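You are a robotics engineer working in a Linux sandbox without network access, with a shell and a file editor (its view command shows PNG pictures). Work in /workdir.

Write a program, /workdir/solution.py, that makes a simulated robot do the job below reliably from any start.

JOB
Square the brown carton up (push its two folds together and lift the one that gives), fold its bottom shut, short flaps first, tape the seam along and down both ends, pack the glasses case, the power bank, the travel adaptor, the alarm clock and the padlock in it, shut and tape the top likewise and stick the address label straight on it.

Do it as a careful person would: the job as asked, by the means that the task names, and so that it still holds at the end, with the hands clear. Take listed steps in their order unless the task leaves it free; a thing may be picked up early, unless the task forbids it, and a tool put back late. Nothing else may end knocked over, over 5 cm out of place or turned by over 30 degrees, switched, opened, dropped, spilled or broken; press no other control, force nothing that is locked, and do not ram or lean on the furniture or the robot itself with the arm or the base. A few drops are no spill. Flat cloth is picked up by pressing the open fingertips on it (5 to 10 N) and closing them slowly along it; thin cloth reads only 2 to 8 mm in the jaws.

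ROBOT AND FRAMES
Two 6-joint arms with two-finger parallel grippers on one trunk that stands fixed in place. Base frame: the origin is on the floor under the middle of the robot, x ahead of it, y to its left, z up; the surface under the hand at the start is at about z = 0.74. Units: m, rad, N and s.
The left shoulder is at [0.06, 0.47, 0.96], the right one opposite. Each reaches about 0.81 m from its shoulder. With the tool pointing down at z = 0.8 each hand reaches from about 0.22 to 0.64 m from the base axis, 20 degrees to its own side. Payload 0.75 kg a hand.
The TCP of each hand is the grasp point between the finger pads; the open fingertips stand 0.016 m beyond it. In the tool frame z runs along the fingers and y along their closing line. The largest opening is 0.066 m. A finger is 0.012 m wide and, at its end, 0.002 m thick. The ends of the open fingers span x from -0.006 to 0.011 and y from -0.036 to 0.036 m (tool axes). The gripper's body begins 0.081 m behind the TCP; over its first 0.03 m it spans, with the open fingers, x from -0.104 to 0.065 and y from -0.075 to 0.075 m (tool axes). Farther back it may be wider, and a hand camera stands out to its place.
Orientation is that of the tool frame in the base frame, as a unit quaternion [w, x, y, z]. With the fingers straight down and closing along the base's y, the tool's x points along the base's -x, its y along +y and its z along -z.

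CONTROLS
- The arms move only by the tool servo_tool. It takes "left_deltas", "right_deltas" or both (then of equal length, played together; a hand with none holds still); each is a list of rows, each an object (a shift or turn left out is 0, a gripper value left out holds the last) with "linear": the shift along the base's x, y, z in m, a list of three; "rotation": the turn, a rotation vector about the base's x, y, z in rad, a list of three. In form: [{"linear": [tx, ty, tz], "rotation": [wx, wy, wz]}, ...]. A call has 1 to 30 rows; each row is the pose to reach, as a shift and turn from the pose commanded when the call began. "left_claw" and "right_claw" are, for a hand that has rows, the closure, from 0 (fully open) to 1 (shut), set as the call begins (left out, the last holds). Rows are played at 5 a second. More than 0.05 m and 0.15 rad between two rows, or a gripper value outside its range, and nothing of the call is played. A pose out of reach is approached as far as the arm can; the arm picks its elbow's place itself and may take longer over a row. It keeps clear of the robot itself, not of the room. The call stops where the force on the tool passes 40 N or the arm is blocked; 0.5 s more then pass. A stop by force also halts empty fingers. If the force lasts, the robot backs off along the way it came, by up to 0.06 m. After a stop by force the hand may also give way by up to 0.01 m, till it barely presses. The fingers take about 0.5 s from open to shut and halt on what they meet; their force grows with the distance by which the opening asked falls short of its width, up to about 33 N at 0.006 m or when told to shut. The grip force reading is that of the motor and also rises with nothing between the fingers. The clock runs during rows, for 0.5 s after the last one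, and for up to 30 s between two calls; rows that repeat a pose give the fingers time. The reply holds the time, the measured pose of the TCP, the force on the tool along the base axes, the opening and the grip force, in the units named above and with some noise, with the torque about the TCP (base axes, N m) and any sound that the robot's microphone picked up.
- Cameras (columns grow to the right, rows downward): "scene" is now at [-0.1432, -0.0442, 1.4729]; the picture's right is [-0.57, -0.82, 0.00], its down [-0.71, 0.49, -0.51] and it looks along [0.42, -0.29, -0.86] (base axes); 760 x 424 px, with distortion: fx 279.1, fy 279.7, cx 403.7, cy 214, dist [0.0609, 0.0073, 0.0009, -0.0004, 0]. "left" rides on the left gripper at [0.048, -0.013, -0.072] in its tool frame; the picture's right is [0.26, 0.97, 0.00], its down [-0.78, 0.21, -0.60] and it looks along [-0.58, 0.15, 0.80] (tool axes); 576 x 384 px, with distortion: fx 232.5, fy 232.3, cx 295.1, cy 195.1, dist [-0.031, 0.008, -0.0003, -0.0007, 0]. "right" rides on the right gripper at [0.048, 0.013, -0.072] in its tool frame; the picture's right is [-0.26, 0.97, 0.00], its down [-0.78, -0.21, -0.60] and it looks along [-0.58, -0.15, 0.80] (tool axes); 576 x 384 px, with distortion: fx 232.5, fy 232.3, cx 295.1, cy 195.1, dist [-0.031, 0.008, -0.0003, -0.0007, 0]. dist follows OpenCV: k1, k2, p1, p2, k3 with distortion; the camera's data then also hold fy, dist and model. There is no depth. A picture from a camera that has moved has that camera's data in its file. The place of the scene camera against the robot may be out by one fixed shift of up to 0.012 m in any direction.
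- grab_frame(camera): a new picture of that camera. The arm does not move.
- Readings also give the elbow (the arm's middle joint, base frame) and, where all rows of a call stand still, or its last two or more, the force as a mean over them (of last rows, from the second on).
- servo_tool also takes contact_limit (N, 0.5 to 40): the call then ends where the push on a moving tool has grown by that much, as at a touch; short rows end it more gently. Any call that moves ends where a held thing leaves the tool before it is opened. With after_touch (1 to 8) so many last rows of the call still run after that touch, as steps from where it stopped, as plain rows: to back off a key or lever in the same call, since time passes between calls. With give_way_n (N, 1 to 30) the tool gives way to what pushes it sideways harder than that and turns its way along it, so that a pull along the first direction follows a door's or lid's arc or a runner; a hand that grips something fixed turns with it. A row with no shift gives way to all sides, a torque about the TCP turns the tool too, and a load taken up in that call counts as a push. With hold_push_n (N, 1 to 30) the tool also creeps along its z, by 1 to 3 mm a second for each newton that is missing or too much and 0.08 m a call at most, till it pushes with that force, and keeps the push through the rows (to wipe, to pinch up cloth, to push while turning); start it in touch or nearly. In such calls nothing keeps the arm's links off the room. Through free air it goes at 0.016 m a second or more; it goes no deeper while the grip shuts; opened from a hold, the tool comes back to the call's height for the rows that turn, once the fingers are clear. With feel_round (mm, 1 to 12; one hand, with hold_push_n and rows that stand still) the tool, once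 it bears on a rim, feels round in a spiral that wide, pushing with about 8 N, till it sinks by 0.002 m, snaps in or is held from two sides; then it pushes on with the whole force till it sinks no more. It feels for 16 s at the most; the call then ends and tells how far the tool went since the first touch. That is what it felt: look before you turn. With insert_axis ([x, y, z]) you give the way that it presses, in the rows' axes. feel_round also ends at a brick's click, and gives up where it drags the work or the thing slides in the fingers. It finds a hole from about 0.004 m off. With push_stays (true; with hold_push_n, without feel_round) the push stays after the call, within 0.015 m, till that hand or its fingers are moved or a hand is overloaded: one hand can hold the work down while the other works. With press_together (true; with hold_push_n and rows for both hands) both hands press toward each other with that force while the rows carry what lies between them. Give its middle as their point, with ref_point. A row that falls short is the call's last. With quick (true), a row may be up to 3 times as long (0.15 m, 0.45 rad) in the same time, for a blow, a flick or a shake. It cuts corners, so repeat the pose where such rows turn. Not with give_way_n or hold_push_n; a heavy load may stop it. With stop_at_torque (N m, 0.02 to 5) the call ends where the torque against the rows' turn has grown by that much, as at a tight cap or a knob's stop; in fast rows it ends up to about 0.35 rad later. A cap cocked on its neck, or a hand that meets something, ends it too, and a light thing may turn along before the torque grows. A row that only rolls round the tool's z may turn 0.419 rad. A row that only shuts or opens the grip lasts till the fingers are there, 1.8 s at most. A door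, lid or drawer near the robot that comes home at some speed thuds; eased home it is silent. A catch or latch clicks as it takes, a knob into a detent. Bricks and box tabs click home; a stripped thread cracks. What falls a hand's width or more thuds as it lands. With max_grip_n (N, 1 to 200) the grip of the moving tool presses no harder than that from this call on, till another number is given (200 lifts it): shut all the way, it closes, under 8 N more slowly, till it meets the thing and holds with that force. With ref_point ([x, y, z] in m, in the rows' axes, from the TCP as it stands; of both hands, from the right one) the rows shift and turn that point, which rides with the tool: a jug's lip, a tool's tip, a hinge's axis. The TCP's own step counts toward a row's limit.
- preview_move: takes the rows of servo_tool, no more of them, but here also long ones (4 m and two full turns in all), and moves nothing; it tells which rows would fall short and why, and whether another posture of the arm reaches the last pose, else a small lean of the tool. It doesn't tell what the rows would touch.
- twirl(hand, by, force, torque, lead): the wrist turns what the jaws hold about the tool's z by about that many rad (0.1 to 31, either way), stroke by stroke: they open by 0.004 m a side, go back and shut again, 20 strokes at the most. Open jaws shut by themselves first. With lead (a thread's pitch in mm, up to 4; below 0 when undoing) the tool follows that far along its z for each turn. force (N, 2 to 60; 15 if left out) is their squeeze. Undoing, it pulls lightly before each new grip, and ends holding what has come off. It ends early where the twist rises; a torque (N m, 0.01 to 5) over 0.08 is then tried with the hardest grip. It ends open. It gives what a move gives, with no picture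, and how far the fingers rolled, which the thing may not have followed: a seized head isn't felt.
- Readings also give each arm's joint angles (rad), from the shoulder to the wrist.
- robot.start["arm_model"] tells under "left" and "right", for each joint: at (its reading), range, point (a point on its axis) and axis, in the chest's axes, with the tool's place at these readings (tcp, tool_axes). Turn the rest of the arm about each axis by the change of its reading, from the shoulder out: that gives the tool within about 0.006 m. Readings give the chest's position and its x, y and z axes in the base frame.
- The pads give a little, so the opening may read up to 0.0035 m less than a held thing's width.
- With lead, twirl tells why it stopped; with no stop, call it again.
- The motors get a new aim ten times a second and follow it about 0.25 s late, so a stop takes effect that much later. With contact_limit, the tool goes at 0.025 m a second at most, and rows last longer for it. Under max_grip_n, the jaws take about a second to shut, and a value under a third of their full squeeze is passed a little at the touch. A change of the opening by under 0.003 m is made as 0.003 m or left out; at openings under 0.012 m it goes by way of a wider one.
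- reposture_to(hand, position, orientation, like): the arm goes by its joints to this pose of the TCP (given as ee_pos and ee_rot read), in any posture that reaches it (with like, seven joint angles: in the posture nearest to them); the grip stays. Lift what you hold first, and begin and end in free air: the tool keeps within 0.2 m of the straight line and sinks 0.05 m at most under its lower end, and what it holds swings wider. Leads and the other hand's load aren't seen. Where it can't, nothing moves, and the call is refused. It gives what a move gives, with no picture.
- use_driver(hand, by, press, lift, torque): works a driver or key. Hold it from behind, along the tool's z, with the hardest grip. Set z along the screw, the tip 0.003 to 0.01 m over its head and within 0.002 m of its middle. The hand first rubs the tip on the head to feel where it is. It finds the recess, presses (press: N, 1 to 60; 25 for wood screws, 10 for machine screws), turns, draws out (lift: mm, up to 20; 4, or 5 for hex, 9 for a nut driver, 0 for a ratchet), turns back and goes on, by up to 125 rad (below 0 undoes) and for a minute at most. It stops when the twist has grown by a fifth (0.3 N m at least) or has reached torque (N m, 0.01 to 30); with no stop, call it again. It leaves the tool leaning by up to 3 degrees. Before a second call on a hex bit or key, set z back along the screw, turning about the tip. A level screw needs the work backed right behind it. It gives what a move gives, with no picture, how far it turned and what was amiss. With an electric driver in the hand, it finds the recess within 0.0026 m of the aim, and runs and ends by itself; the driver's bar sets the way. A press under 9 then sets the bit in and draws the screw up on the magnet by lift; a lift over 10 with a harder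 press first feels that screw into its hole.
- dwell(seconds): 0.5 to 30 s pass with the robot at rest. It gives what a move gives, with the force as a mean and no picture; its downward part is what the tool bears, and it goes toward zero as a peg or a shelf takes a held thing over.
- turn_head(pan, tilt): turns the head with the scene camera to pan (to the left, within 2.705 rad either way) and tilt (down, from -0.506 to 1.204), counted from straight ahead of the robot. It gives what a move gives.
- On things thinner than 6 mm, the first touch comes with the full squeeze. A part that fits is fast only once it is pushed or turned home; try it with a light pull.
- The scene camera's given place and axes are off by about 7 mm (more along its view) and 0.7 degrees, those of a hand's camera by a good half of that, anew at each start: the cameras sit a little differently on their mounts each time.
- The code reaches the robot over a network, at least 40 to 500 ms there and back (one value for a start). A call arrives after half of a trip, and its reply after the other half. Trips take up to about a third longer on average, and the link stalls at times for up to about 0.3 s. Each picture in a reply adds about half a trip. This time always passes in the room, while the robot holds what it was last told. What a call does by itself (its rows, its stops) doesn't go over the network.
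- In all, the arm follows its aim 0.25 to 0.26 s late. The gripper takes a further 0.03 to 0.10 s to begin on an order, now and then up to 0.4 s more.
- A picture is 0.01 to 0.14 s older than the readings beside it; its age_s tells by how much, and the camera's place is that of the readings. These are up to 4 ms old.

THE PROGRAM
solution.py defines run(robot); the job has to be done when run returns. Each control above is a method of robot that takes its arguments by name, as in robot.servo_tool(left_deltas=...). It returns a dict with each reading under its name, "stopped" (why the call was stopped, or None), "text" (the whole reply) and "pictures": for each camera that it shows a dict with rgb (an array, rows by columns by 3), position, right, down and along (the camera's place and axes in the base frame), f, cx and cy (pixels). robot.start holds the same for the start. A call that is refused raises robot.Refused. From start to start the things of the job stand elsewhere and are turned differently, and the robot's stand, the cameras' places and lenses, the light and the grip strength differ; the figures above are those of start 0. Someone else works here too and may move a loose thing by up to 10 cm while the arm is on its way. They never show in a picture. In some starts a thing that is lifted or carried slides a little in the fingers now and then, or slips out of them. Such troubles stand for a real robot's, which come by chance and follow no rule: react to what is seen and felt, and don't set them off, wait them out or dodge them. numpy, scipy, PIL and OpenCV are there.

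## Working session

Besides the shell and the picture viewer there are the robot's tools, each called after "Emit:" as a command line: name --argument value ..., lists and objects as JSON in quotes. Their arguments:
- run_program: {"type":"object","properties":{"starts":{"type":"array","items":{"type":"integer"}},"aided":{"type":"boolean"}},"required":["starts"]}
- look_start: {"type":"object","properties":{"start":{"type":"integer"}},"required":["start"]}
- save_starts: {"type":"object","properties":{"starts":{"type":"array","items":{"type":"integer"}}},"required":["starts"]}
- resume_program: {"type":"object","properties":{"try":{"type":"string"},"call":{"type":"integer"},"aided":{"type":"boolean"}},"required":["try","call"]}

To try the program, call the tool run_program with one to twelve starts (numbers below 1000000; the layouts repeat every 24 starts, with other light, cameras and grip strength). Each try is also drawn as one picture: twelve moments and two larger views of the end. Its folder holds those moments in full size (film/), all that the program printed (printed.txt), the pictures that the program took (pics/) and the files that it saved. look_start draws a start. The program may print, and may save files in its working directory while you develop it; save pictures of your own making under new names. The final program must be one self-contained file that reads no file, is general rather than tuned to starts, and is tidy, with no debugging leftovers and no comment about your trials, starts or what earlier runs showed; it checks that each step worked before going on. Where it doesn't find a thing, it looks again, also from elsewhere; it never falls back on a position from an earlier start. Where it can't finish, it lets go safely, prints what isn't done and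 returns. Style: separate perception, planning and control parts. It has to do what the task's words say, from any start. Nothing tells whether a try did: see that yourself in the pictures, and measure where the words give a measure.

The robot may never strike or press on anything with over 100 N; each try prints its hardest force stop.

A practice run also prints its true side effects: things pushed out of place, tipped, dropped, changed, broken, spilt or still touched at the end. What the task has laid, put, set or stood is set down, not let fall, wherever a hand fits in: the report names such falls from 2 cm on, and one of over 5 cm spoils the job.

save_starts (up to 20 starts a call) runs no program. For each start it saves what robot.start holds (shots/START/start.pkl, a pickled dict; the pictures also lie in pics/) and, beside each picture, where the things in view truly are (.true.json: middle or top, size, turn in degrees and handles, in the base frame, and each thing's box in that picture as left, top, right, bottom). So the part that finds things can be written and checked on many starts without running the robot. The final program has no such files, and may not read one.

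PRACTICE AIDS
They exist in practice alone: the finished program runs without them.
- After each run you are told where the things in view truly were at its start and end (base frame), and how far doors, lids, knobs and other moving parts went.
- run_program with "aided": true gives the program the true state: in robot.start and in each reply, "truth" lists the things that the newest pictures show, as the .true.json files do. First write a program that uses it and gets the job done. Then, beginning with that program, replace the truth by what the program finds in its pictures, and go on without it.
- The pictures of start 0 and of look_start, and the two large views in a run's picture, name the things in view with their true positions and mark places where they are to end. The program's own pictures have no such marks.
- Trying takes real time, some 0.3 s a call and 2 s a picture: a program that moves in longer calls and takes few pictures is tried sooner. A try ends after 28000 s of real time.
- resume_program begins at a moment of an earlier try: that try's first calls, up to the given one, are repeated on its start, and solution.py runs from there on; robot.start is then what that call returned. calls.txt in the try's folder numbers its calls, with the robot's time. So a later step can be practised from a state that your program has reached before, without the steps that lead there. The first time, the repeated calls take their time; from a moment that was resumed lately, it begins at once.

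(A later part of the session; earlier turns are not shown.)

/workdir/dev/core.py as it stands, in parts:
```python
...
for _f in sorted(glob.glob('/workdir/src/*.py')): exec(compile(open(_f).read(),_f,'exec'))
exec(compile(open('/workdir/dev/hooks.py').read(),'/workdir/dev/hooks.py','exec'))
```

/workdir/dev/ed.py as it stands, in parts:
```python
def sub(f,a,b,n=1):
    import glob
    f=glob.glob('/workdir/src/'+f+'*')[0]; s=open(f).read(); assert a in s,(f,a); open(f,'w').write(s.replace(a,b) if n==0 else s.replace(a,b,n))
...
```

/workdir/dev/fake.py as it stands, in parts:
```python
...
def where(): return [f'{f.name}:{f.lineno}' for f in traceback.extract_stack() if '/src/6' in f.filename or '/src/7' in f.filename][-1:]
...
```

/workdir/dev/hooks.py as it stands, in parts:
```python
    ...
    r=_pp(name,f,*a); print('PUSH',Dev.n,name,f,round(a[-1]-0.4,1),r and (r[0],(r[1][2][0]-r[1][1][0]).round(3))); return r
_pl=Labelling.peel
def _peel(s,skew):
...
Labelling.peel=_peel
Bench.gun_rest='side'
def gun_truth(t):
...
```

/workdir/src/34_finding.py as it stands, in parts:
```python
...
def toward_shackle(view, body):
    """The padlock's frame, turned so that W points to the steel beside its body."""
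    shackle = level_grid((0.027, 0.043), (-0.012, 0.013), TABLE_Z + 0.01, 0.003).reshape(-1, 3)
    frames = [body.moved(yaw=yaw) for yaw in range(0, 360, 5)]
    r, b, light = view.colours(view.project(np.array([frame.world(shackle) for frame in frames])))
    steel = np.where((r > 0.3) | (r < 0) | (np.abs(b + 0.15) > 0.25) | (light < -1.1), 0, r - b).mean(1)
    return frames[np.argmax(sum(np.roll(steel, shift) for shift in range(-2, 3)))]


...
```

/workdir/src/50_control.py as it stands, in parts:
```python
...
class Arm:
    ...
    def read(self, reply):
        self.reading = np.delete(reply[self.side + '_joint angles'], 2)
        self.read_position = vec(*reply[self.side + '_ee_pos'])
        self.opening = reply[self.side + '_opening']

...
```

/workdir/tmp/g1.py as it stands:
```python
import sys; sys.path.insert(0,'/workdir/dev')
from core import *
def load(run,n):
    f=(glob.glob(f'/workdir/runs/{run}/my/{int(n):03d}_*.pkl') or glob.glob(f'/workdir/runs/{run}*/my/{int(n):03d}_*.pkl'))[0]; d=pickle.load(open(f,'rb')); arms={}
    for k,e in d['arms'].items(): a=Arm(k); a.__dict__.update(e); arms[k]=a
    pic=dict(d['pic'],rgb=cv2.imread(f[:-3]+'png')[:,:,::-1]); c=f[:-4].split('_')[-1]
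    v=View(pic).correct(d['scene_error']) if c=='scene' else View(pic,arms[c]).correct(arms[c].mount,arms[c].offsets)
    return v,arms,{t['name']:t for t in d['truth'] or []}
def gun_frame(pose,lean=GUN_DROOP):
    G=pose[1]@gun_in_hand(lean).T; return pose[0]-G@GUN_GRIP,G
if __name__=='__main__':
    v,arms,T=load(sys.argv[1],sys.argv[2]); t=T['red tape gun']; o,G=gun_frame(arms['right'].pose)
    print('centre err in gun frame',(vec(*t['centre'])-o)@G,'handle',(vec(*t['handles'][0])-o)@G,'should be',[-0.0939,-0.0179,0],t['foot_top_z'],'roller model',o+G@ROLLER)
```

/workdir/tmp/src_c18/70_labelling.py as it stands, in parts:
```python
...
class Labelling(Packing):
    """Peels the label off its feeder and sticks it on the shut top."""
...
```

```bash
cd /workdir; python3 - <<'E'
import sys; sys.path.insert(0,'dev')
from ed import *
sub('34',"    steel = np.where((r > 0.3) | (r < 0) | (np.abs(b + 0.15) > 0.25) | (light < -1.1), 0, r - b).mean(1)\n",
"    grey = np.where((r > 0.3) | (r < 0) | (np.abs(b + 0.1) > 0.15) | (light < -1.1), 0, r - b).mean(1)\n    steel = grey + 0.3 * np.where(b < -0.35, 0, np.clip(light, -0.8, 0.3)).std(1)\n")
E
python3 tmp/p3.py pad | cut -c1-200; cat src/66_taping.py; sed -n 172,214p src/42_motions.py; grep -E "^STUCK|^BARE|^SIGHT|^STEP" runs/126_start10/log.txt | sed -n 8,40p | tr '\n' ' '
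```

```text
padlock 0 139 bad 0 
padlock 1 73 bad 10 126_11:1002(4, 82) 126_11:1027(5, 44) 126_11:1073(1, 93) 126_11:1119None 126_11:843(3, 59) 126_11:935(4, 122) 125_0:393(15, 54) 115_7:112(3, 106) 113_1:107(7, 166) 111_8:116(3, 169
# ======================================================================== the job: taping an end

HAND_OVER = 9                                      # the place of the seam at which the left hand makes way for the gun
Line = namedtuple('Line', 'frame top')             # the seam, placed as the hand with the gun has to aim for it


class Taping(GunHandling):
    """Tapes the seam while the left hand holds the flaps down."""

    def sight(self, top):
        """Rest the roller on the near flap and see how it stands to the seam."""
        rig, arm, beside = self.rig, self.rig.right, self.carton.moved(w=-0.04)
        above = beside.pose(taping(-0.1, 0.05, 15, top))
        self.swing_gun(above)
        rig.travel('right', above, self.carton.poses(taping_way(top)), margin=0.015)
        arm.push = -3.5 * Z
        rig.move(0.03, right=beside.pose(taping(-0.1, 0.01, 15, top)))
        view, (p, R) = self.bench.look(), arm.pose
        felt = p + R @ arm.push_point
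        seam = find_seam(view, self.carton, top) or self.carton
        roller = find_roller(view, felt, R @ gun_in_hand(GUN_DROOP).T)
        arm.push = ZERO
        rig.move(0.06, right=beside.pose(taping(-0.1, 0.04, 15, top)))
        if roller is None:
            raise Trouble('the roller is not to be made out')
        self.bench.note('carton', seam, standing_carton(seam, top, SHUT))
        error = felt - view.on_level(view.project(roller), top + ROLLER_RADIUS)[0]
        return Line(Frame(*(seam.origin + error)[:2], seam.yaw), top + error[2])

    def roll(self, line, steps):
        """Take the roller through steps; the left hand pushes the other way, so that the carton stays."""
        rig = self.rig
        for u, height, tilt, along, up in steps:
            rig.right.push, rig.left.push = along * line.frame.U + up * Z, rig.left.push * Z - 0.7 * along * line.frame.U
            rig.move(0.03 if along or up else 0.05, 0.4, right=line.frame.pose(taping(u, height, tilt, line.top)), left=rig.left.aim)

    def stick(self, line, place, tries):
        """Press the tape on at a place, if need be harder and a little aside; gives the line on which it took, or None."""
        for aside, harder in ((0, 1), (0, 1.35), (0.007, 1.3), (-0.007, 1.3), (0.013, 1.3), (-0.013, 1.3))[:tries]:
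            trial = Line(line.frame.moved(w=aside), line.top)
            if aside:
                self.roll(trial, [place * (1, 1, 1, -0.3, -0.3)])
            self.roll(trial, [place * (1, 1, 1, harder, harder)])
            if self.rig.heard('rip'):
                return trial
        return None

    def anchor(self, top):
        """Hold the carton with the left hand on its far left corner, out of the gun's way."""
        self.rig.move(0.06, claws={'left': 0.8}, left=self.carton.poses([anchoring(top, 0.02), anchoring(top)]))
        self.rig.press(3, left=-12 * Z)

    def lay_strip(self, line, top, numbers):
        """Lay one strip of tape over these places of the seam, and cut it off."""
        rig, taken = self.rig, []
        rig.sounds.clear()
        for number in numbers:
            if number == HAND_OVER and len(numbers) == len(SEAM):
                if not any(taken[2:]):
                    raise Trouble('the tape does not take')
                rig.press(left=ZERO)
                rig.move(0.06, left=shifted(rig.left.aim, 0.025 * Z + 0.02 * self.carton.U))
                self.anchor(top)
            self.roll(line, TAPE_LEADS.get(number, ()) if taken else tape_lead(number))
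            taken_along = number in (1, len(SEAM) - 1) and taken and taken[-1]
            taken.append(self.stick(line, TAPE_PLACES[number], 2 if taken_along else 4 if sum(map(bool, taken)) > 3 else 6))
            line = taken[-1] or line
        self.roll(line, tape_cut(numbers[-1]))

    def find_bare(self, top):
        """The places of the shut carton's seam that have no tape; the right hand looks at the wall on its side."""
        frame, scene = self.carton, self.bench.look()
        hand = self.look_closer('right', frame.at(0, -HALF_U, top - 0.02), -frame.U, (0.18, 0.3))
        return [number for number in range(len(SEAM)) if not shows_tape(hand if number < 2 else scene, frame, top, number)]

    def tape_shut(self, top, stage):
        """Hold the flaps shut and tape them, then go over whatever the pictures show bare."""
        rig = self.rig
        for passes_left in reversed(range(4)):
            self.withdraw()
            near, _, far, _ = self.find_standing(top, FOLDED, SHUT)
            sprung = min(near, far) < 75
            bare = range(len(SEAM)) if sprung else self.find_bare(top)
            if not bare:
                return
            if not passes_left:
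                raise Trouble('the seam stays partly bare')
            self.return_gun()
            if sprung:
                self.hold_shut(top, stage)
            else:
                self.bring(stage, top, SHUT)
                rig.travel('left', self.carton.pose(shifted(anchoring(top, 0.04), 0.04 * Y)), [self.carton.pose(anchoring(top))])
                self.anchor(top)
            self.take_gun()
            line = self.sight(top)
            for strip in np.split(bare, 1 + np.flatnonzero(np.diff(bare) > 1)):
                self.lay_strip(line, top, strip)
            rig.press(left=ZERO)
            rig.move(0.06, left=shifted(rig.left.aim, 0.04 * Z + 0.06 * self.carton.U))
            self.set_down('right', *rig.right.taken)


    return ROLLER[0] + ROLLER_RADIUS - x


def laying_gun(x, across):
    """The way that lays the gun on its side when it hangs from x on its handle, with the jaws' line `across` in its axes.

    The head comes down first and the handle turns between the pads. If that leaves it on edge, it is rolled over.
    """
    length, R = hanging_length(x), tool(0, 55, 180 * (across[1] < across[2]))
    way = [(vec(x + (length + 0.02) * (1 - cos(angle)), HANDLE_Y, 0.764 + length * sin(angle)), R)
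           for angle in (85, 70, 55, 38, 20, 0)]
    return way + [(way[-1][0] + 0.015 * Z, turn(X, -50) @ R)] * int(abs(across[2]) > abs(across[1]))


def from_above(pose):
    return [shifted(pose, 0.05 * Z), pose]


def taping(u, height, tilt, top, lean=GUN_DROOP):
    """The pose that puts the gun's roller over the seam's line."""
    ahead = sin(tilt) * Y - cos(tilt) * Z
    gun = np.column_stack([ahead, np.cross(-X, ahead), -X])
    return vec(0, u, top + height) + gun @ (GUN_GRIP - ROLLER), gun @ gun_in_hand(lean)


def taping_way(top):
    return [taping(*step[:3], top) for number, place in enumerate(TAPE_PLACES) for step in (*TAPE_LEADS.get(number, ()), place)]


def tape_lead(number):
    """The steps that bring the roller from high over the seam to a place where a strip begins."""
    u, _, tilt, _, _ = TAPE_PLACES[number]
    face = max(first for first in TAPE_LEADS if first <= number)
    over = np.clip(u, -0.11, 0.11), 0.05, np.clip(tilt, -30, 15), 0, 0
    return [over, *([(u, 0.021, tilt, 0, 0)] if face == 2 else TAPE_LEADS[face])]


def tape_cut(number):
    """The steps that tip the blade into the tape and draw the gun away, after the last place of a strip."""
    u, height, tilt, _, _ = TAPE_PLACES[number]
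    out, tilt = (0.175 * np.sign(u) if height < 0 else u), np.clip(tilt, -30, 35)
    return [(out, height + 0.02 * (height > 0), tilt, 0, 0), (out, 0.06, tilt, 0, 0), (np.clip(u, -0.1, 0), 0.1, 0, 0, 0)]

STEP 7 tape the bottom 217 t=576 cpu=63 SIGHT (0.4134, -0.2565, 30.0) [11.  3.] -1 STUCK 0.075 0.012 x2  STUCK 0.097 0.012 x4  STUCK 0.115 0.012 x6 NO STUCK 0.14 -0.006 x2  STUCK 0.14 -0.025 x2 NO BARE [15] SIGHT (0.4182, -0.2580, 29.8) [11.  5.] -1 STUCK 0.14 -0.025 x10 NO BARE [15] SIGHT (0.4183, -0.2582, 29.9) [12.  5.] 0 BARE [15] BARE [15] SIGHT (0.4184, -0.2583, 29.9) [12.  4.] -1 STUCK 0.14 -0.025 x2  BARE [] STEP 8 check the tape gun 506 t=1286 cpu=78 STEP 9 turn the carton over 509 t=1288 cpu=79 STEP 10 pack the items 554 t=1380 cpu=81 STEP 11 fold the top 718 t=1674 cpu=93 STEP 12 tape the top 792 t=1849 cpu=97 SIGHT (0.3976, -0.2634, 22.5) [10.  3.] -2 STUCK 0.032 0.012 x2  STUCK 0.054 0.012 x2  STUCK 0.075 0.012 x4  STUCK 0.14 -0.025 x2 NO BARE [15] SIGHT (0.4001, -0.2662, 22.7) [10.  1.] 1 STUCK 0.14 -0.025 x2  BARE [] STEP 13 stick the label on 954 t=2241 cpu=105 
```

```bash
cd /workdir; sed -n 135,172p src/42_motions.py; grep -n "def gun_stage" -A22 src/44_sites.py; grep -n "def plan_swing" -A32 src/4*.py | cut -d- -f3- ; grep -n "def plan_pickup" -A45 src/46_moving_items.py | cut -d- -f2-
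```

```text
    point, _ = tip_at((TABLE_Z + 0.003 + 0.02 * abs(sin(lean))) * Z, R, vec(0.0037, 0, 0.016 * sin(pitch)))
    return point * (0, 0, 1) - (0.0037 * R[:, 0]) * (1, 1, 0) + offset * X - back * R[:, 2], R


def behind_item(name, way, head, pitch, gap):
    """The shut fingers near the table, a gap from the side of an item that is to be pushed this way in its frame."""
    block = item_block(name, BASE)
    point = block.centre * (1, 1, 0) - way * (abs(way @ block.half) + gap) + (TABLE_Z + 0.007) * Z
    return tip_at(point, tool(head, pitch))


def stowing(name):
    """The right hand's way from over the open carton down to an item's place; it leans to keep off the flaps."""
    lane, u, end, tilt = PLACES[name]
    R = turn(Y, -15 * lane) @ turn(X, tilt * end) @ tool(-90 * end, 90)
    entry = vec(0.024 * lane, end * (0.02 + 0.09 * sin(tilt)), FLOOR)
    point = vec(0.046 * lane, u, FLOOR + 0.028 + ITEMS[name].length / 4 * sin(tilt)) - 0.0037 * R[:, 0]
    return [(entry + 0.245 * Z, R), (entry + 0.08 * Z, R), (point + 0.045 * Z, R), (point, R)]


def gun_in_hand(lean):
    """The hand's axes in the gun's frame."""
    return tool(0, 90 - lean, 180)


def at_gun(lean=GUN_LEAN, back=0.0):
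    """The hold on the gun that lies on the table, in its frame."""
    R = gun_in_hand(lean)
    return GUN_GRIP + GUN_Z * Z + back * unit(1.5 * Z - R[:, 2]), R


def on_handle(rest, x, yaw, pitch, lean, back=0.0):
    """A hold on the handle of the gun that rests this way, at x along it."""
    return shifted(grasping(yaw, pitch, lean, 0, back), GUN_RESTS[rest][0] @ (x, HANDLE_Y, 0) * (1, 1, 0) + 0.005 * Z)


def hanging_length(x):
    return ROLLER[0] + ROLLER_RADIUS - x
91:def gun_stage():
92-    body = slab((-0.15, 0.16), (-0.06, 0.06), GUN_Z)
93-    return Stage([('right', [at_gun(back=0.08), at_gun(), at_gun(GUN_DROOP)])], body, body[:, :2])
94-
95-
96-def turning_stage():
97-    return Stage([(side, [turning_over(*TURNING_OVER[0], end, 0.03)] + [turning_over(*step, end) for step in TURNING_OVER])
98-                  for side, end in END_OF.items()], FOOTPRINT, STANDING_FEET)
99-
100-
101-def packing_stage():
102-    return Stage([('right', stowing(name)) for name in ITEMS], FOOTPRINT, STANDING_FEET)
103-
104-
105-class LabellingStage(Stage):
106-    """The left hand comes to the label as far askew as it needs to, and the carton has to keep out of its way."""
107-
108-    def __init__(self, label):
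109-        options = {skew: best_postures('left', *stacked(filled_in(label.poses(peeling(skew))))) for skew in range(0, -45, -5)}
110-        self.skew = max(options, key=lambda skew: min(options[skew][0], 0.2) + skew / 400)
111-        self.at_feeder = arm_balls('left', options[self.skew][1], hand_balls(MAX_OPENING / 2))
112-        dabs = [dabbing(LABEL_SPOT.at(w, u, 0), gap) for w, u, gap in ((0.06, 0.03, 0.05), (0.06, 0.03, 0), (-0.06, -0.03, 0))]
113-        super().__init__([('left', laying(self.skew) + leaving_label(self.skew)), ('right', dabs)], FOOTPRINT, STANDING_FEET)
src/46_moving_items.py:144:def plan_swing(now, goal, gap):
    """Two postures between which the upright right hand turns the gun to a goal's heading, just over the table."""
    _, R = stacked([forward('right', now), goal])
    across = R[..., 1] * (1, 1, 0) / norm(R[:, :2, 1], axis=1, keepdims=True)
    if across[0] @ across[1] > cos(50):
        return []
    points = level_grid((0.3, 0.53), (-0.88, -0.5), (TABLE_Z + 0.205), 0.025).reshape(-1, 1, 3)
    pairs = inverse('right', points, np.stack([np.cross(Z, across), across, [-Z, -Z]], -1))
    ends = np.where(pairs[..., 0, 4:5] > 0, pairs[..., 0, :], pairs[..., 1, :])
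    free = gap(np.linspace(ends[:, 0], ends[:, 1], 15)).min(0)
    merit = np.minimum(np.minimum(joint_room(ends) / 0.1, free / 0.02), 1) - norm(points[:, 0, :2] - (0.42, -0.68), axis=1)
    return ends[merit.argmax()] if merit.max() > 0 else []


# ======================================================================== planning: where to look from

JOINT_WEIGHTS = vec(1, 2, 2, 1, 1, 0.4)


def viewing_postures(view, target, facing, distances, blocks, slant=57):
    """Postures in which the hand camera that took this view sees a point of a surface that faces this way."""
    p0, R0 = forward(view.side, view.reading)
    eye, ray = R0.T @ (view.told[0] - p0), R0.T @ view.told[1] @ unit(vec(0, -0.15, 1))
    limits = np.c_[(-180, 5, -180, distances[0]), (180, 100, 180, distances[1])]
    head, pitch, roll, distance = np.random.default_rng(1).uniform(*limits.T, (6000, 4)).T
    R = about(2, rad(head)) @ about(1, rad(90 + pitch)) @ about(2, rad(roll))
    p = target - (R @ ray) * distance[:, None] - R @ eye
    keep = (p[:, 2] > 0.89) & (p[:, 2] < 1.1) & (p[:, 0] > 0.25) & (R @ ray @ facing < -cos(slant))
    keep &= in_sight(target, p + R @ eye, [block for block in blocks if block.distance(target) > 0.03])
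    q = inverse(view.side, p[keep], R[keep]).reshape(-1, 6)
    q = q[(slack(q[:, None]) > 0.2) & (clearance(view.side, q, hand_balls(), blocks) > 0.04)]
    if not len(q):
        raise Trouble(f'the {view.side} camera gets no good view')
109:def plan_pickup(frame, rest, blocks):
    """Where along its handle the fallen gun is taken, and the right hand's way there and up until the gun hangs."""
    def hold_option(x, *hold):
        way = frame.poses(on_handle(rest, x, *hold, back) for back in (0.07, 0.035, 0))
        return min(1, *rate_motion('right', way, blocks + [gun_blocks(frame, rest)['gun']])) - awkwardness((*hold, 0)) / 2, x, way

    def with_lift(rating, x, way):
        (start, _), share = way[-1], np.linspace(0, 1, 11)[1:, None]
        ends = level_grid((0.26, 0.58), (-0.9, -0.05), TABLE_Z + hanging_length(x) + 0.04, 0.04).reshape(-1, 1, 1, 3)
        bends = 0.09 * np.array([ZERO, X, -X, Y, -Y])[:, None]
        p = (start + share * (ends - start) + 4 * share * (1 - share) * bends).reshape(-1, len(share), 3)
        _, R = stacked(between(way[-1], (start, tool(heading(way[-1][1][:, 1]) - 90, 90)), share[:, 0]))
        before = stacked(way)
        room, paths = best_postures('right', np.concatenate([np.tile(before[0], (len(p), 1, 1)), p], 1), np.r_[before[1], R])
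        dragged = np.min([block.distance(p * (1, 1, 0) + GUN_Z * Z) for block in blocks], 0)
        merit = (np.minimum(np.minimum(room / 0.15, clearance('right', paths, hand_balls(), blocks).min(1) / 0.015), 1)
                 + np.minimum(dragged, 0.09)[:, 1:].mean(1) / 0.03 + np.minimum(dragged[:, -1] - 0.09, 0) / 0.03
                 - norm(np.diff(p, axis=1), axis=-1).sum(1))
        return rating + merit.max(), x, way + list(zip(p[merit.argmax()], R))

    options = [hold_option(*hold) for hold in product((-0.125, -0.09), (0, 180), (90, 70, 50, 110, 130), (0, -14, 14, -28, 28))]
    options = sorted((option for option in options if option[0] > -1), key=lambda option: -option[0])[:8]
    if not options:
        raise Trouble('the tape gun lies out of reach')
    return max((with_lift(*option) for option in options), key=lambda option: option[0])[1:]


def plan_gun_spot(way, home, table, blocks):
    """A frame, near the gun's own, in which it can be laid down by this way and then be taken as usual."""
    stage = gun_stage() + Stage([('right', way)], np.zeros((0, 3)), ())
    spots = np.array([home.numbers, *product(np.arange(0.36, 0.68, 0.02), np.arange(-0.9, -0.35, 0.03), range(-60, 61, 15))])
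    merit = np.minimum(stage.rate(spots, table, blocks, -9), 1) - norm((spots - home.numbers) * (1, 1, 0.002), axis=1)
    return Frame(*spots[merit.argmax()])


def plan_swing(now, goal, gap):
    """Two postures between which the upright right hand turns the gun to a goal's heading, just over the table."""
    _, R = stacked([forward('right', now), goal])
    across = R[..., 1] * (1, 1, 0) / norm(R[:, :2, 1], axis=1, keepdims=True)
    if across[0] @ across[1] > cos(50):
        return []
    points = level_grid((0.3, 0.53), (-0.88, -0.5), (TABLE_Z + 0.205), 0.025).reshape(-1, 1, 3)
    pairs = inverse('right', points, np.stack([np.cross(Z, across), across, [-Z, -Z]], -1))
    ends = np.where(pairs[..., 0, 4:5] > 0, pairs[..., 0, :], pairs[..., 1, :])
    free = gap(np.linspace(ends[:, 0], ends[:, 1], 15)).min(0)
    merit = np.minimum(np.minimum(joint_room(ends) / 0.1, free / 0.02), 1) - norm(points[:, 0, :2] - (0.42, -0.68), axis=1)
```

```bash
cd /workdir; cat src/50_control.py
```

```text
# ======================================================================== control

ROW_TIME = 0.2
FORCE_STEP = 2.5                       # most that a push changes from row to row
AWAY = vec(-0.9, -0.8, 2.15, 0, 1.45, 0)


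class Stopped(Trouble):
    """A move ended early: the arm met something, or what it held left the fingers."""


class FellShort(Stopped):
    """An arm did not get to a pose from the posture that it was in."""


class Arm:
    """One arm's state. Poses and postures here are true ones, not readings."""

    def __init__(self, side):
        self.side = side
        self.offsets = np.zeros(6)     # true joint angles minus their readings
        self.mount = np.zeros(6)       # turn and shift of the hand camera on its mount
        self.push, self.pushing = ZERO, ZERO       # the force wanted, and how far it is built up
        self.push_point = FINGERTIP
        self.load = None               # mass, and its place in the tool frame
        self.held = np.zeros((0, 4))   # balls that fill what the hand holds
        self.taken = None              # the name of that thing, and a frame on the table and a way of poses to put it there
        self.direction = np.zeros(6)   # the way that each joint last moved

    def read(self, reply):
        self.reading = np.delete(reply[self.side + '_joint angles'], 2)
        self.read_position = vec(*reply[self.side + '_ee_pos'])
        self.opening = reply[self.side + '_opening']

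    @property
    def pose(self):
        p, R = forward(self.side, self.reading + self.offsets)
        return p + self.read_position - forward(self.side, self.reading)[0], R

    @property
    def aim(self):
        return forward(self.side, self.posture)

    @property
    def balls(self):
        return np.r_[hand_balls(self.opening), self.held]

    def command_for(self, q):
        """The joint command at which the soft joints settle on q, with the load and the push."""
        weight = own_weight(self.side, q)
        p, R = forward(self.side, q)
        loads = [(p + R @ self.push_point, self.pushing, 6)]
        if self.load:
            loads.append((p + R @ self.load[1], 9.81 * self.load[0] * Z, 6))
        friction = 0.00085 * vec(2, 5 + 1.3 * abs(weight[1]), 3 + 1.3 * abs(weight[2]), 3, 3, 3)
        return q - self.offsets - SAG * weight + GIVE * joint_torques(self.side, q, loads) + friction * self.direction

    def step_to(self, q):
        """Advance by one row; gives the posture to command."""
        self.direction = np.clip(self.direction + (q - self.posture) / 0.003, -1, 1)
        change = self.push - self.pushing
        self.pushing = self.pushing + change * min(1, FORCE_STEP / (norm(change) + 1e-9))
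        self.posture = q
        return self.command_for(q)

    def recalibrate(self, offsets, mount):
        self.posture = self.posture + offsets - self.offsets
        self.offsets, self.mount = offsets, mount

    def empty(self):
        self.held, self.taken, self.load, self.push_point = self.held[:0], None, None, FINGERTIP

    def settle(self):
        """Take the present place for the aim, as after a stop."""
        self.push, self.pushing, self.direction = ZERO, ZERO, np.zeros(6)
        self.posture = self.reading + self.offsets
        self.commanded = self.command_for(self.posture)


class Rig:
    """Moves the two arms and takes pictures."""

    def __init__(self, robot):
        self.robot = robot
        self.arms = {side: Arm(side) for side in SIDES}
        self.left, self.right = self.arms['left'], self.arms['right']
        self.blocks = {'table': Block(BASE, (0, 2), (-2, 2), (0, TABLE_Z))}
        self.scene_error = np.zeros(6)
        self.sounds = []
        for arm in self.arms.values():
            arm.read(robot.start)
            arm.settle()

    def call(self, control, **arguments):
        try:
            reply = getattr(self.robot, control)(**arguments)
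        except self.robot.Refused as refusal:
            raise Trouble(f'{control} was refused: {refusal}') from refusal
        if 'left_ee_pos' in reply:
            for arm in self.arms.values():
                arm.read(reply)
        for line in reply['text'].splitlines():
            if line.startswith('heard:'):
                self.sounds += line[len('heard:'):].replace(',', ' ').split()
        return reply

    def heard(self, sound):
        """How often this was heard since the last time of asking for it."""
        count = self.sounds.count(sound)
        self.sounds = [other for other in self.sounds if other != sound]
        return count

    def look(self, camera='scene'):
        picture = self.call('grab_frame', camera=camera)['pictures'][camera]
        if camera == 'scene':
            return View(picture).correct(self.scene_error)
        arm = self.arms[camera]
        return View(picture, arm).correct(arm.mount, arm.offsets)

    def wait(self, seconds):
        self.call('dwell', seconds=seconds)

    def reposture(self, side, q):
        """Go by the joints; this also makes the commanded pose known exactly."""
        arm = self.arms[side]
        p, R = forward(side, arm.command_for(q))
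        x, y, z, w = Rotation.from_matrix(R).as_quat()
        reply = self.call('reposture_to', hand=side, position=p.tolist(), orientation=[w, x, y, z],
                          like=np.insert(arm.command_for(q), 2, 0).tolist())
        arm.posture, arm.commanded = q, arm.command_for(q)
        if reply['stopped']:
            arm.settle()
            raise Stopped(reply['stopped'])

    def play(self, paths, claws=None, **options):
        """Play one posture a row for each side in paths, and more rows while a push builds up."""
        arms = [self.arms[side] for side in paths]
        ramp = max(norm(arm.push - arm.pushing) for arm in arms) / FORCE_STEP
        rows = [np.array([arm.commanded for arm in arms])]
        for i in range(max(int(np.ceil(ramp - 1e-6)), *map(len, paths.values()))):
            row = np.array([arm.step_to(path[min(i, len(path) - 1)]) for arm, path in zip(arms, paths.values())])
            length = max(separation(forward(side, a), forward(side, b), 0.045, 0.135) for side, a, b in zip(paths, rows[-1], row))
            rows += list(np.linspace(rows[-1], row, int(max(length, np.abs(row - rows[-1]).max() / 0.25)) + 2)[1:])
        for first in range(1, len(rows), 30):
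            arguments = {side + '_claw': float(closure) for side, closure in (claws or {}).items()}
            for arm, postures in zip(arms, np.swapaxes(rows[first:first + 30], 0, 1)):
                p0, R0 = forward(arm.side, arm.commanded)
                arguments[arm.side + '_deltas'] = [{'linear': (p - p0).tolist(), 'rotation': rotvec_of(R @ R0.T).tolist()}
                                                   for p, R in zip(*forward(arm.side, postures))]
                arm.commanded = postures[-1]
            reply = self.call('servo_tool', **arguments, **options)
            if reply['stopped'] or 'out of reach' in reply['text']:
                for arm in arms:
                    arm.settle()
                raise Stopped(reply['stopped']) if reply['stopped'] else FellShort('an arm fell short')

    def move(self, speed=0.15, turn_speed=0.55, claws=None, contact_limit=None, **goals):
        """Straight moves of one hand or both together, each through a pose or a list of poses."""
        ways = {side: [self.arms[side].aim] + (goal if isinstance(goal, list) else [goal])
                for side, goal in goals.items()}
        legs = max(map(len, ways.values())) - 1
        ways = {side: way + way[-1:] * (legs + 1 - len(way)) for side, way in ways.items()}
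        times = np.cumsum([0] + [1e-4 + max(separation(*way[i:i + 2], speed, turn_speed) for way in ways.values())
                                 for i in range(legs)])
        rows = np.linspace(0, times[-1], int(times[-1] / ROW_TIME) + 2)[1:]
        progress = np.minimum(np.interp(rows, times, np.arange(legs + 1)), legs - 1e-9)
        paths = {}
        for side, way in ways.items():
            poses = [between(way[int(s)], way[int(s) + 1], [s % 1])[0] for s in progress]
            start = self.arms[side].posture
            path = steadied(np.r_[[start], follow(inverse(side, *stacked(poses)), start)])
            if joint_room(path[1:]) < -0.4 or largest_step(path) > 2:
                raise Trouble(f'the {side} arm cannot follow a move')
            paths[side] = path[1:]
        self.play(paths, claws, **({'contact_limit': contact_limit} if contact_limit else {}))

    def hold(self, rows=1, claws=None, sides=SIDES, **options):
        """Stand still for some rows, while a push changes or the jaws move."""
        self.play({side: [self.arms[side].posture] * rows for side in sides}, claws, **options)

    def grip(self, side, closure, rows=4, **options):
        self.hold(rows, {side: closure}, [side], **options)

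    def press(self, rows=1, claws=None, **pushes):
        """Stand still while the hands come to push with these forces."""
        for side, push in pushes.items():
            self.arms[side].push = push
        self.hold(rows, claws, list(pushes))

    def back_off(self, side):
        """Draw the fingers back and up, as far as the arm and the robot's body allow."""
        arm = self.arms[side]
        p, R = arm.aim
        for way in (0.04 * Z - 0.04 * R[:, 2], 0.02 * Z - 0.03 * R[:, 2], 0.04 * Z):
            path = follow(inverse(side, *stacked(filled_in([(p, R), (p + way, R)], 0.01))), arm.posture)
            gaps = clearance(side, path, arm.balls, ROBOT_BODY)
            if slack(path) > -0.1 and gaps.min() > min(0, gaps[0] - 0.001):
                return self.move(0.08, **{side: (p + way, R)})

    def gap(self, side):
        """A function from postures to their clearance in the room as it is now."""
        other = self.arms[SIDES[side == 'left']]
        blocks = ROBOT_BODY + list(self.blocks.values())
        balls = arm_balls(other.side, other.posture, other.balls)
        return lambda q: clearance(side, q, self.arms[side].balls, blocks, balls)

    def travel(self, side, goal, then=(), claw=None, margin=0.025):
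        """Go round everything to a posture, or to a pose in the posture that suits the poses after it."""
        arm = self.arms[side]
        if claw is not None:
            arm.opening = (1 - claw) * MAX_OPENING
        if isinstance(goal, tuple):
            room, path = best_postures(side, *stacked(filled_in([goal, *then])), arm.posture)
            if room < -0.15:
                raise Trouble(f'the {side} arm does not reach')
            goal = path[0]
        blocks = ROBOT_BODY + [block for name, block in self.blocks.items() if name != 'carton']
        if clearance(side, goal, arm.balls, blocks) < -0.008:
            raise Trouble(f'there is no room for the {side} hand')
        for _ in range(3):
            route = plan_route(side, arm.posture, goal, self.gap(side), margin)
            with suppress(FellShort):
                self.play({side: paced(side, route, 0.6 if arm.load else 1)}, None if claw is None else {side: claw})
                if np.abs(arm.reading + arm.offsets - goal).max() < 0.4:
                    return
                arm.settle()
            if separation(arm.pose, forward(side, goal), 0.05, 0.3) < 1:
                break
        self.reposture(side, goal)
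```

```bash
cd /workdir; cat tmp/f2.py; cat tmp/f1.py; python3 tmp/f2.py 124:415 124:418 125:415 125:418 125:490 115_start1:360
```

```text
"f2.py RUN n n ... : overlay true (cyan) and found (magenta) gun"
import sys; sys.path.insert(0,'/workdir/tmp')
from g1 import *
ims=[]
for a in sys.argv[1:]:
    run,n=a.split(':')
    v,arms,T=load(run,n); v.table_colour=table_colour([v]); im=np.ascontiguousarray(v.rgb[:,:,::-1]).astype(np.uint8)
    k=1 if v.side else 3; im=cv2.resize(im,None,fx=k,fy=k,interpolation=cv2.INTER_CUBIC); c=vec(0.5,-0.6,0.77)
    if 'red tape gun' in T:
        f,rest=gun_truth(T['red tape gun']); c=f.at(0,0,0.77)
        for s in resting_gun(rest,gun_solids()+tape_solids()[1:]): cv2.polylines(im,[cv2.convexHull((k*v.project(f.world(s))+(k-1)/2).astype(np.int32))],True,(255,255,0),1)
    if v.side is None: x,y=np.clip((k*v.project(c)).astype(int)-(288,192),0,(im.shape[1]-576,im.shape[0]-384)); im=im[y:y+384,x:x+576]
    im=cv2.resize(im,(480,320),interpolation=cv2.INTER_AREA); cv2.putText(im,a,(5,18),0,0.6,(0,0,255),2); ims.append(im)
n=min(3,len(ims)); ims+=[ims[0]*0]*(-len(ims)%n)
cv2.imwrite('tmp/v.png',np.vstack([np.hstack(ims[i:i+n]) for i in range(0,len(ims),n)]))
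import sys; sys.path.insert(0,'/workdir/tmp')
from g1 import *
for run,n in (('115_start1',360),('115_start1',364),('118_start18',321),('112_start16',374),('111_start14',578)):
    v,arms,T=load(run,n); v.table_colour=table_colour([v]); t0=time.time()
    print(run,n,v.side,find_fallen_gun(v,vec(0.2,0.78,-1,0.4)),'red tape gun' in T and gun_truth(T['red tape gun']),round(time.time()-t0,1))
```

View /workdir/tmp/v.png

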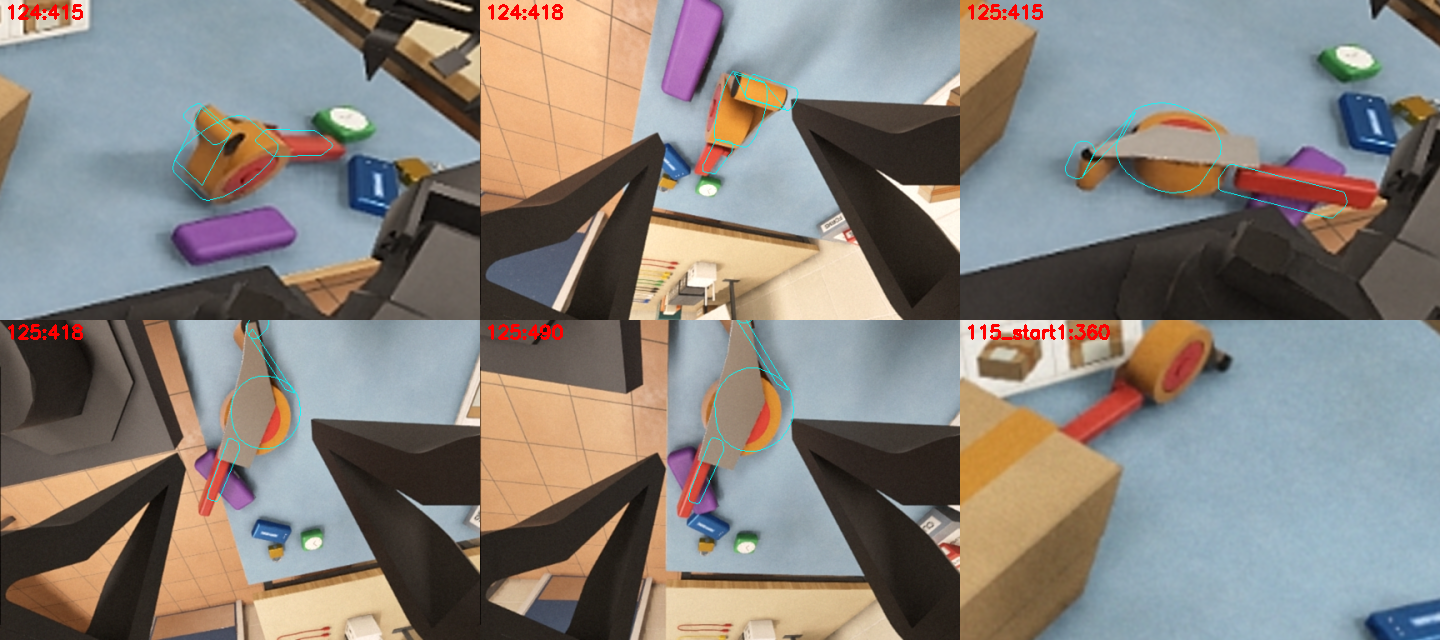

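```bash
cd /workdir; python3 - <<'E'
s=open('dev/hooks.py').read()
a=s.index("_pl=Labelling.peel"); b=s.index("Bench.gun_rest='side'")
open('dev/hooks.py','w').write(s[:a]+s[b:])
E
dev/build dev
```

```text
(no output)
```

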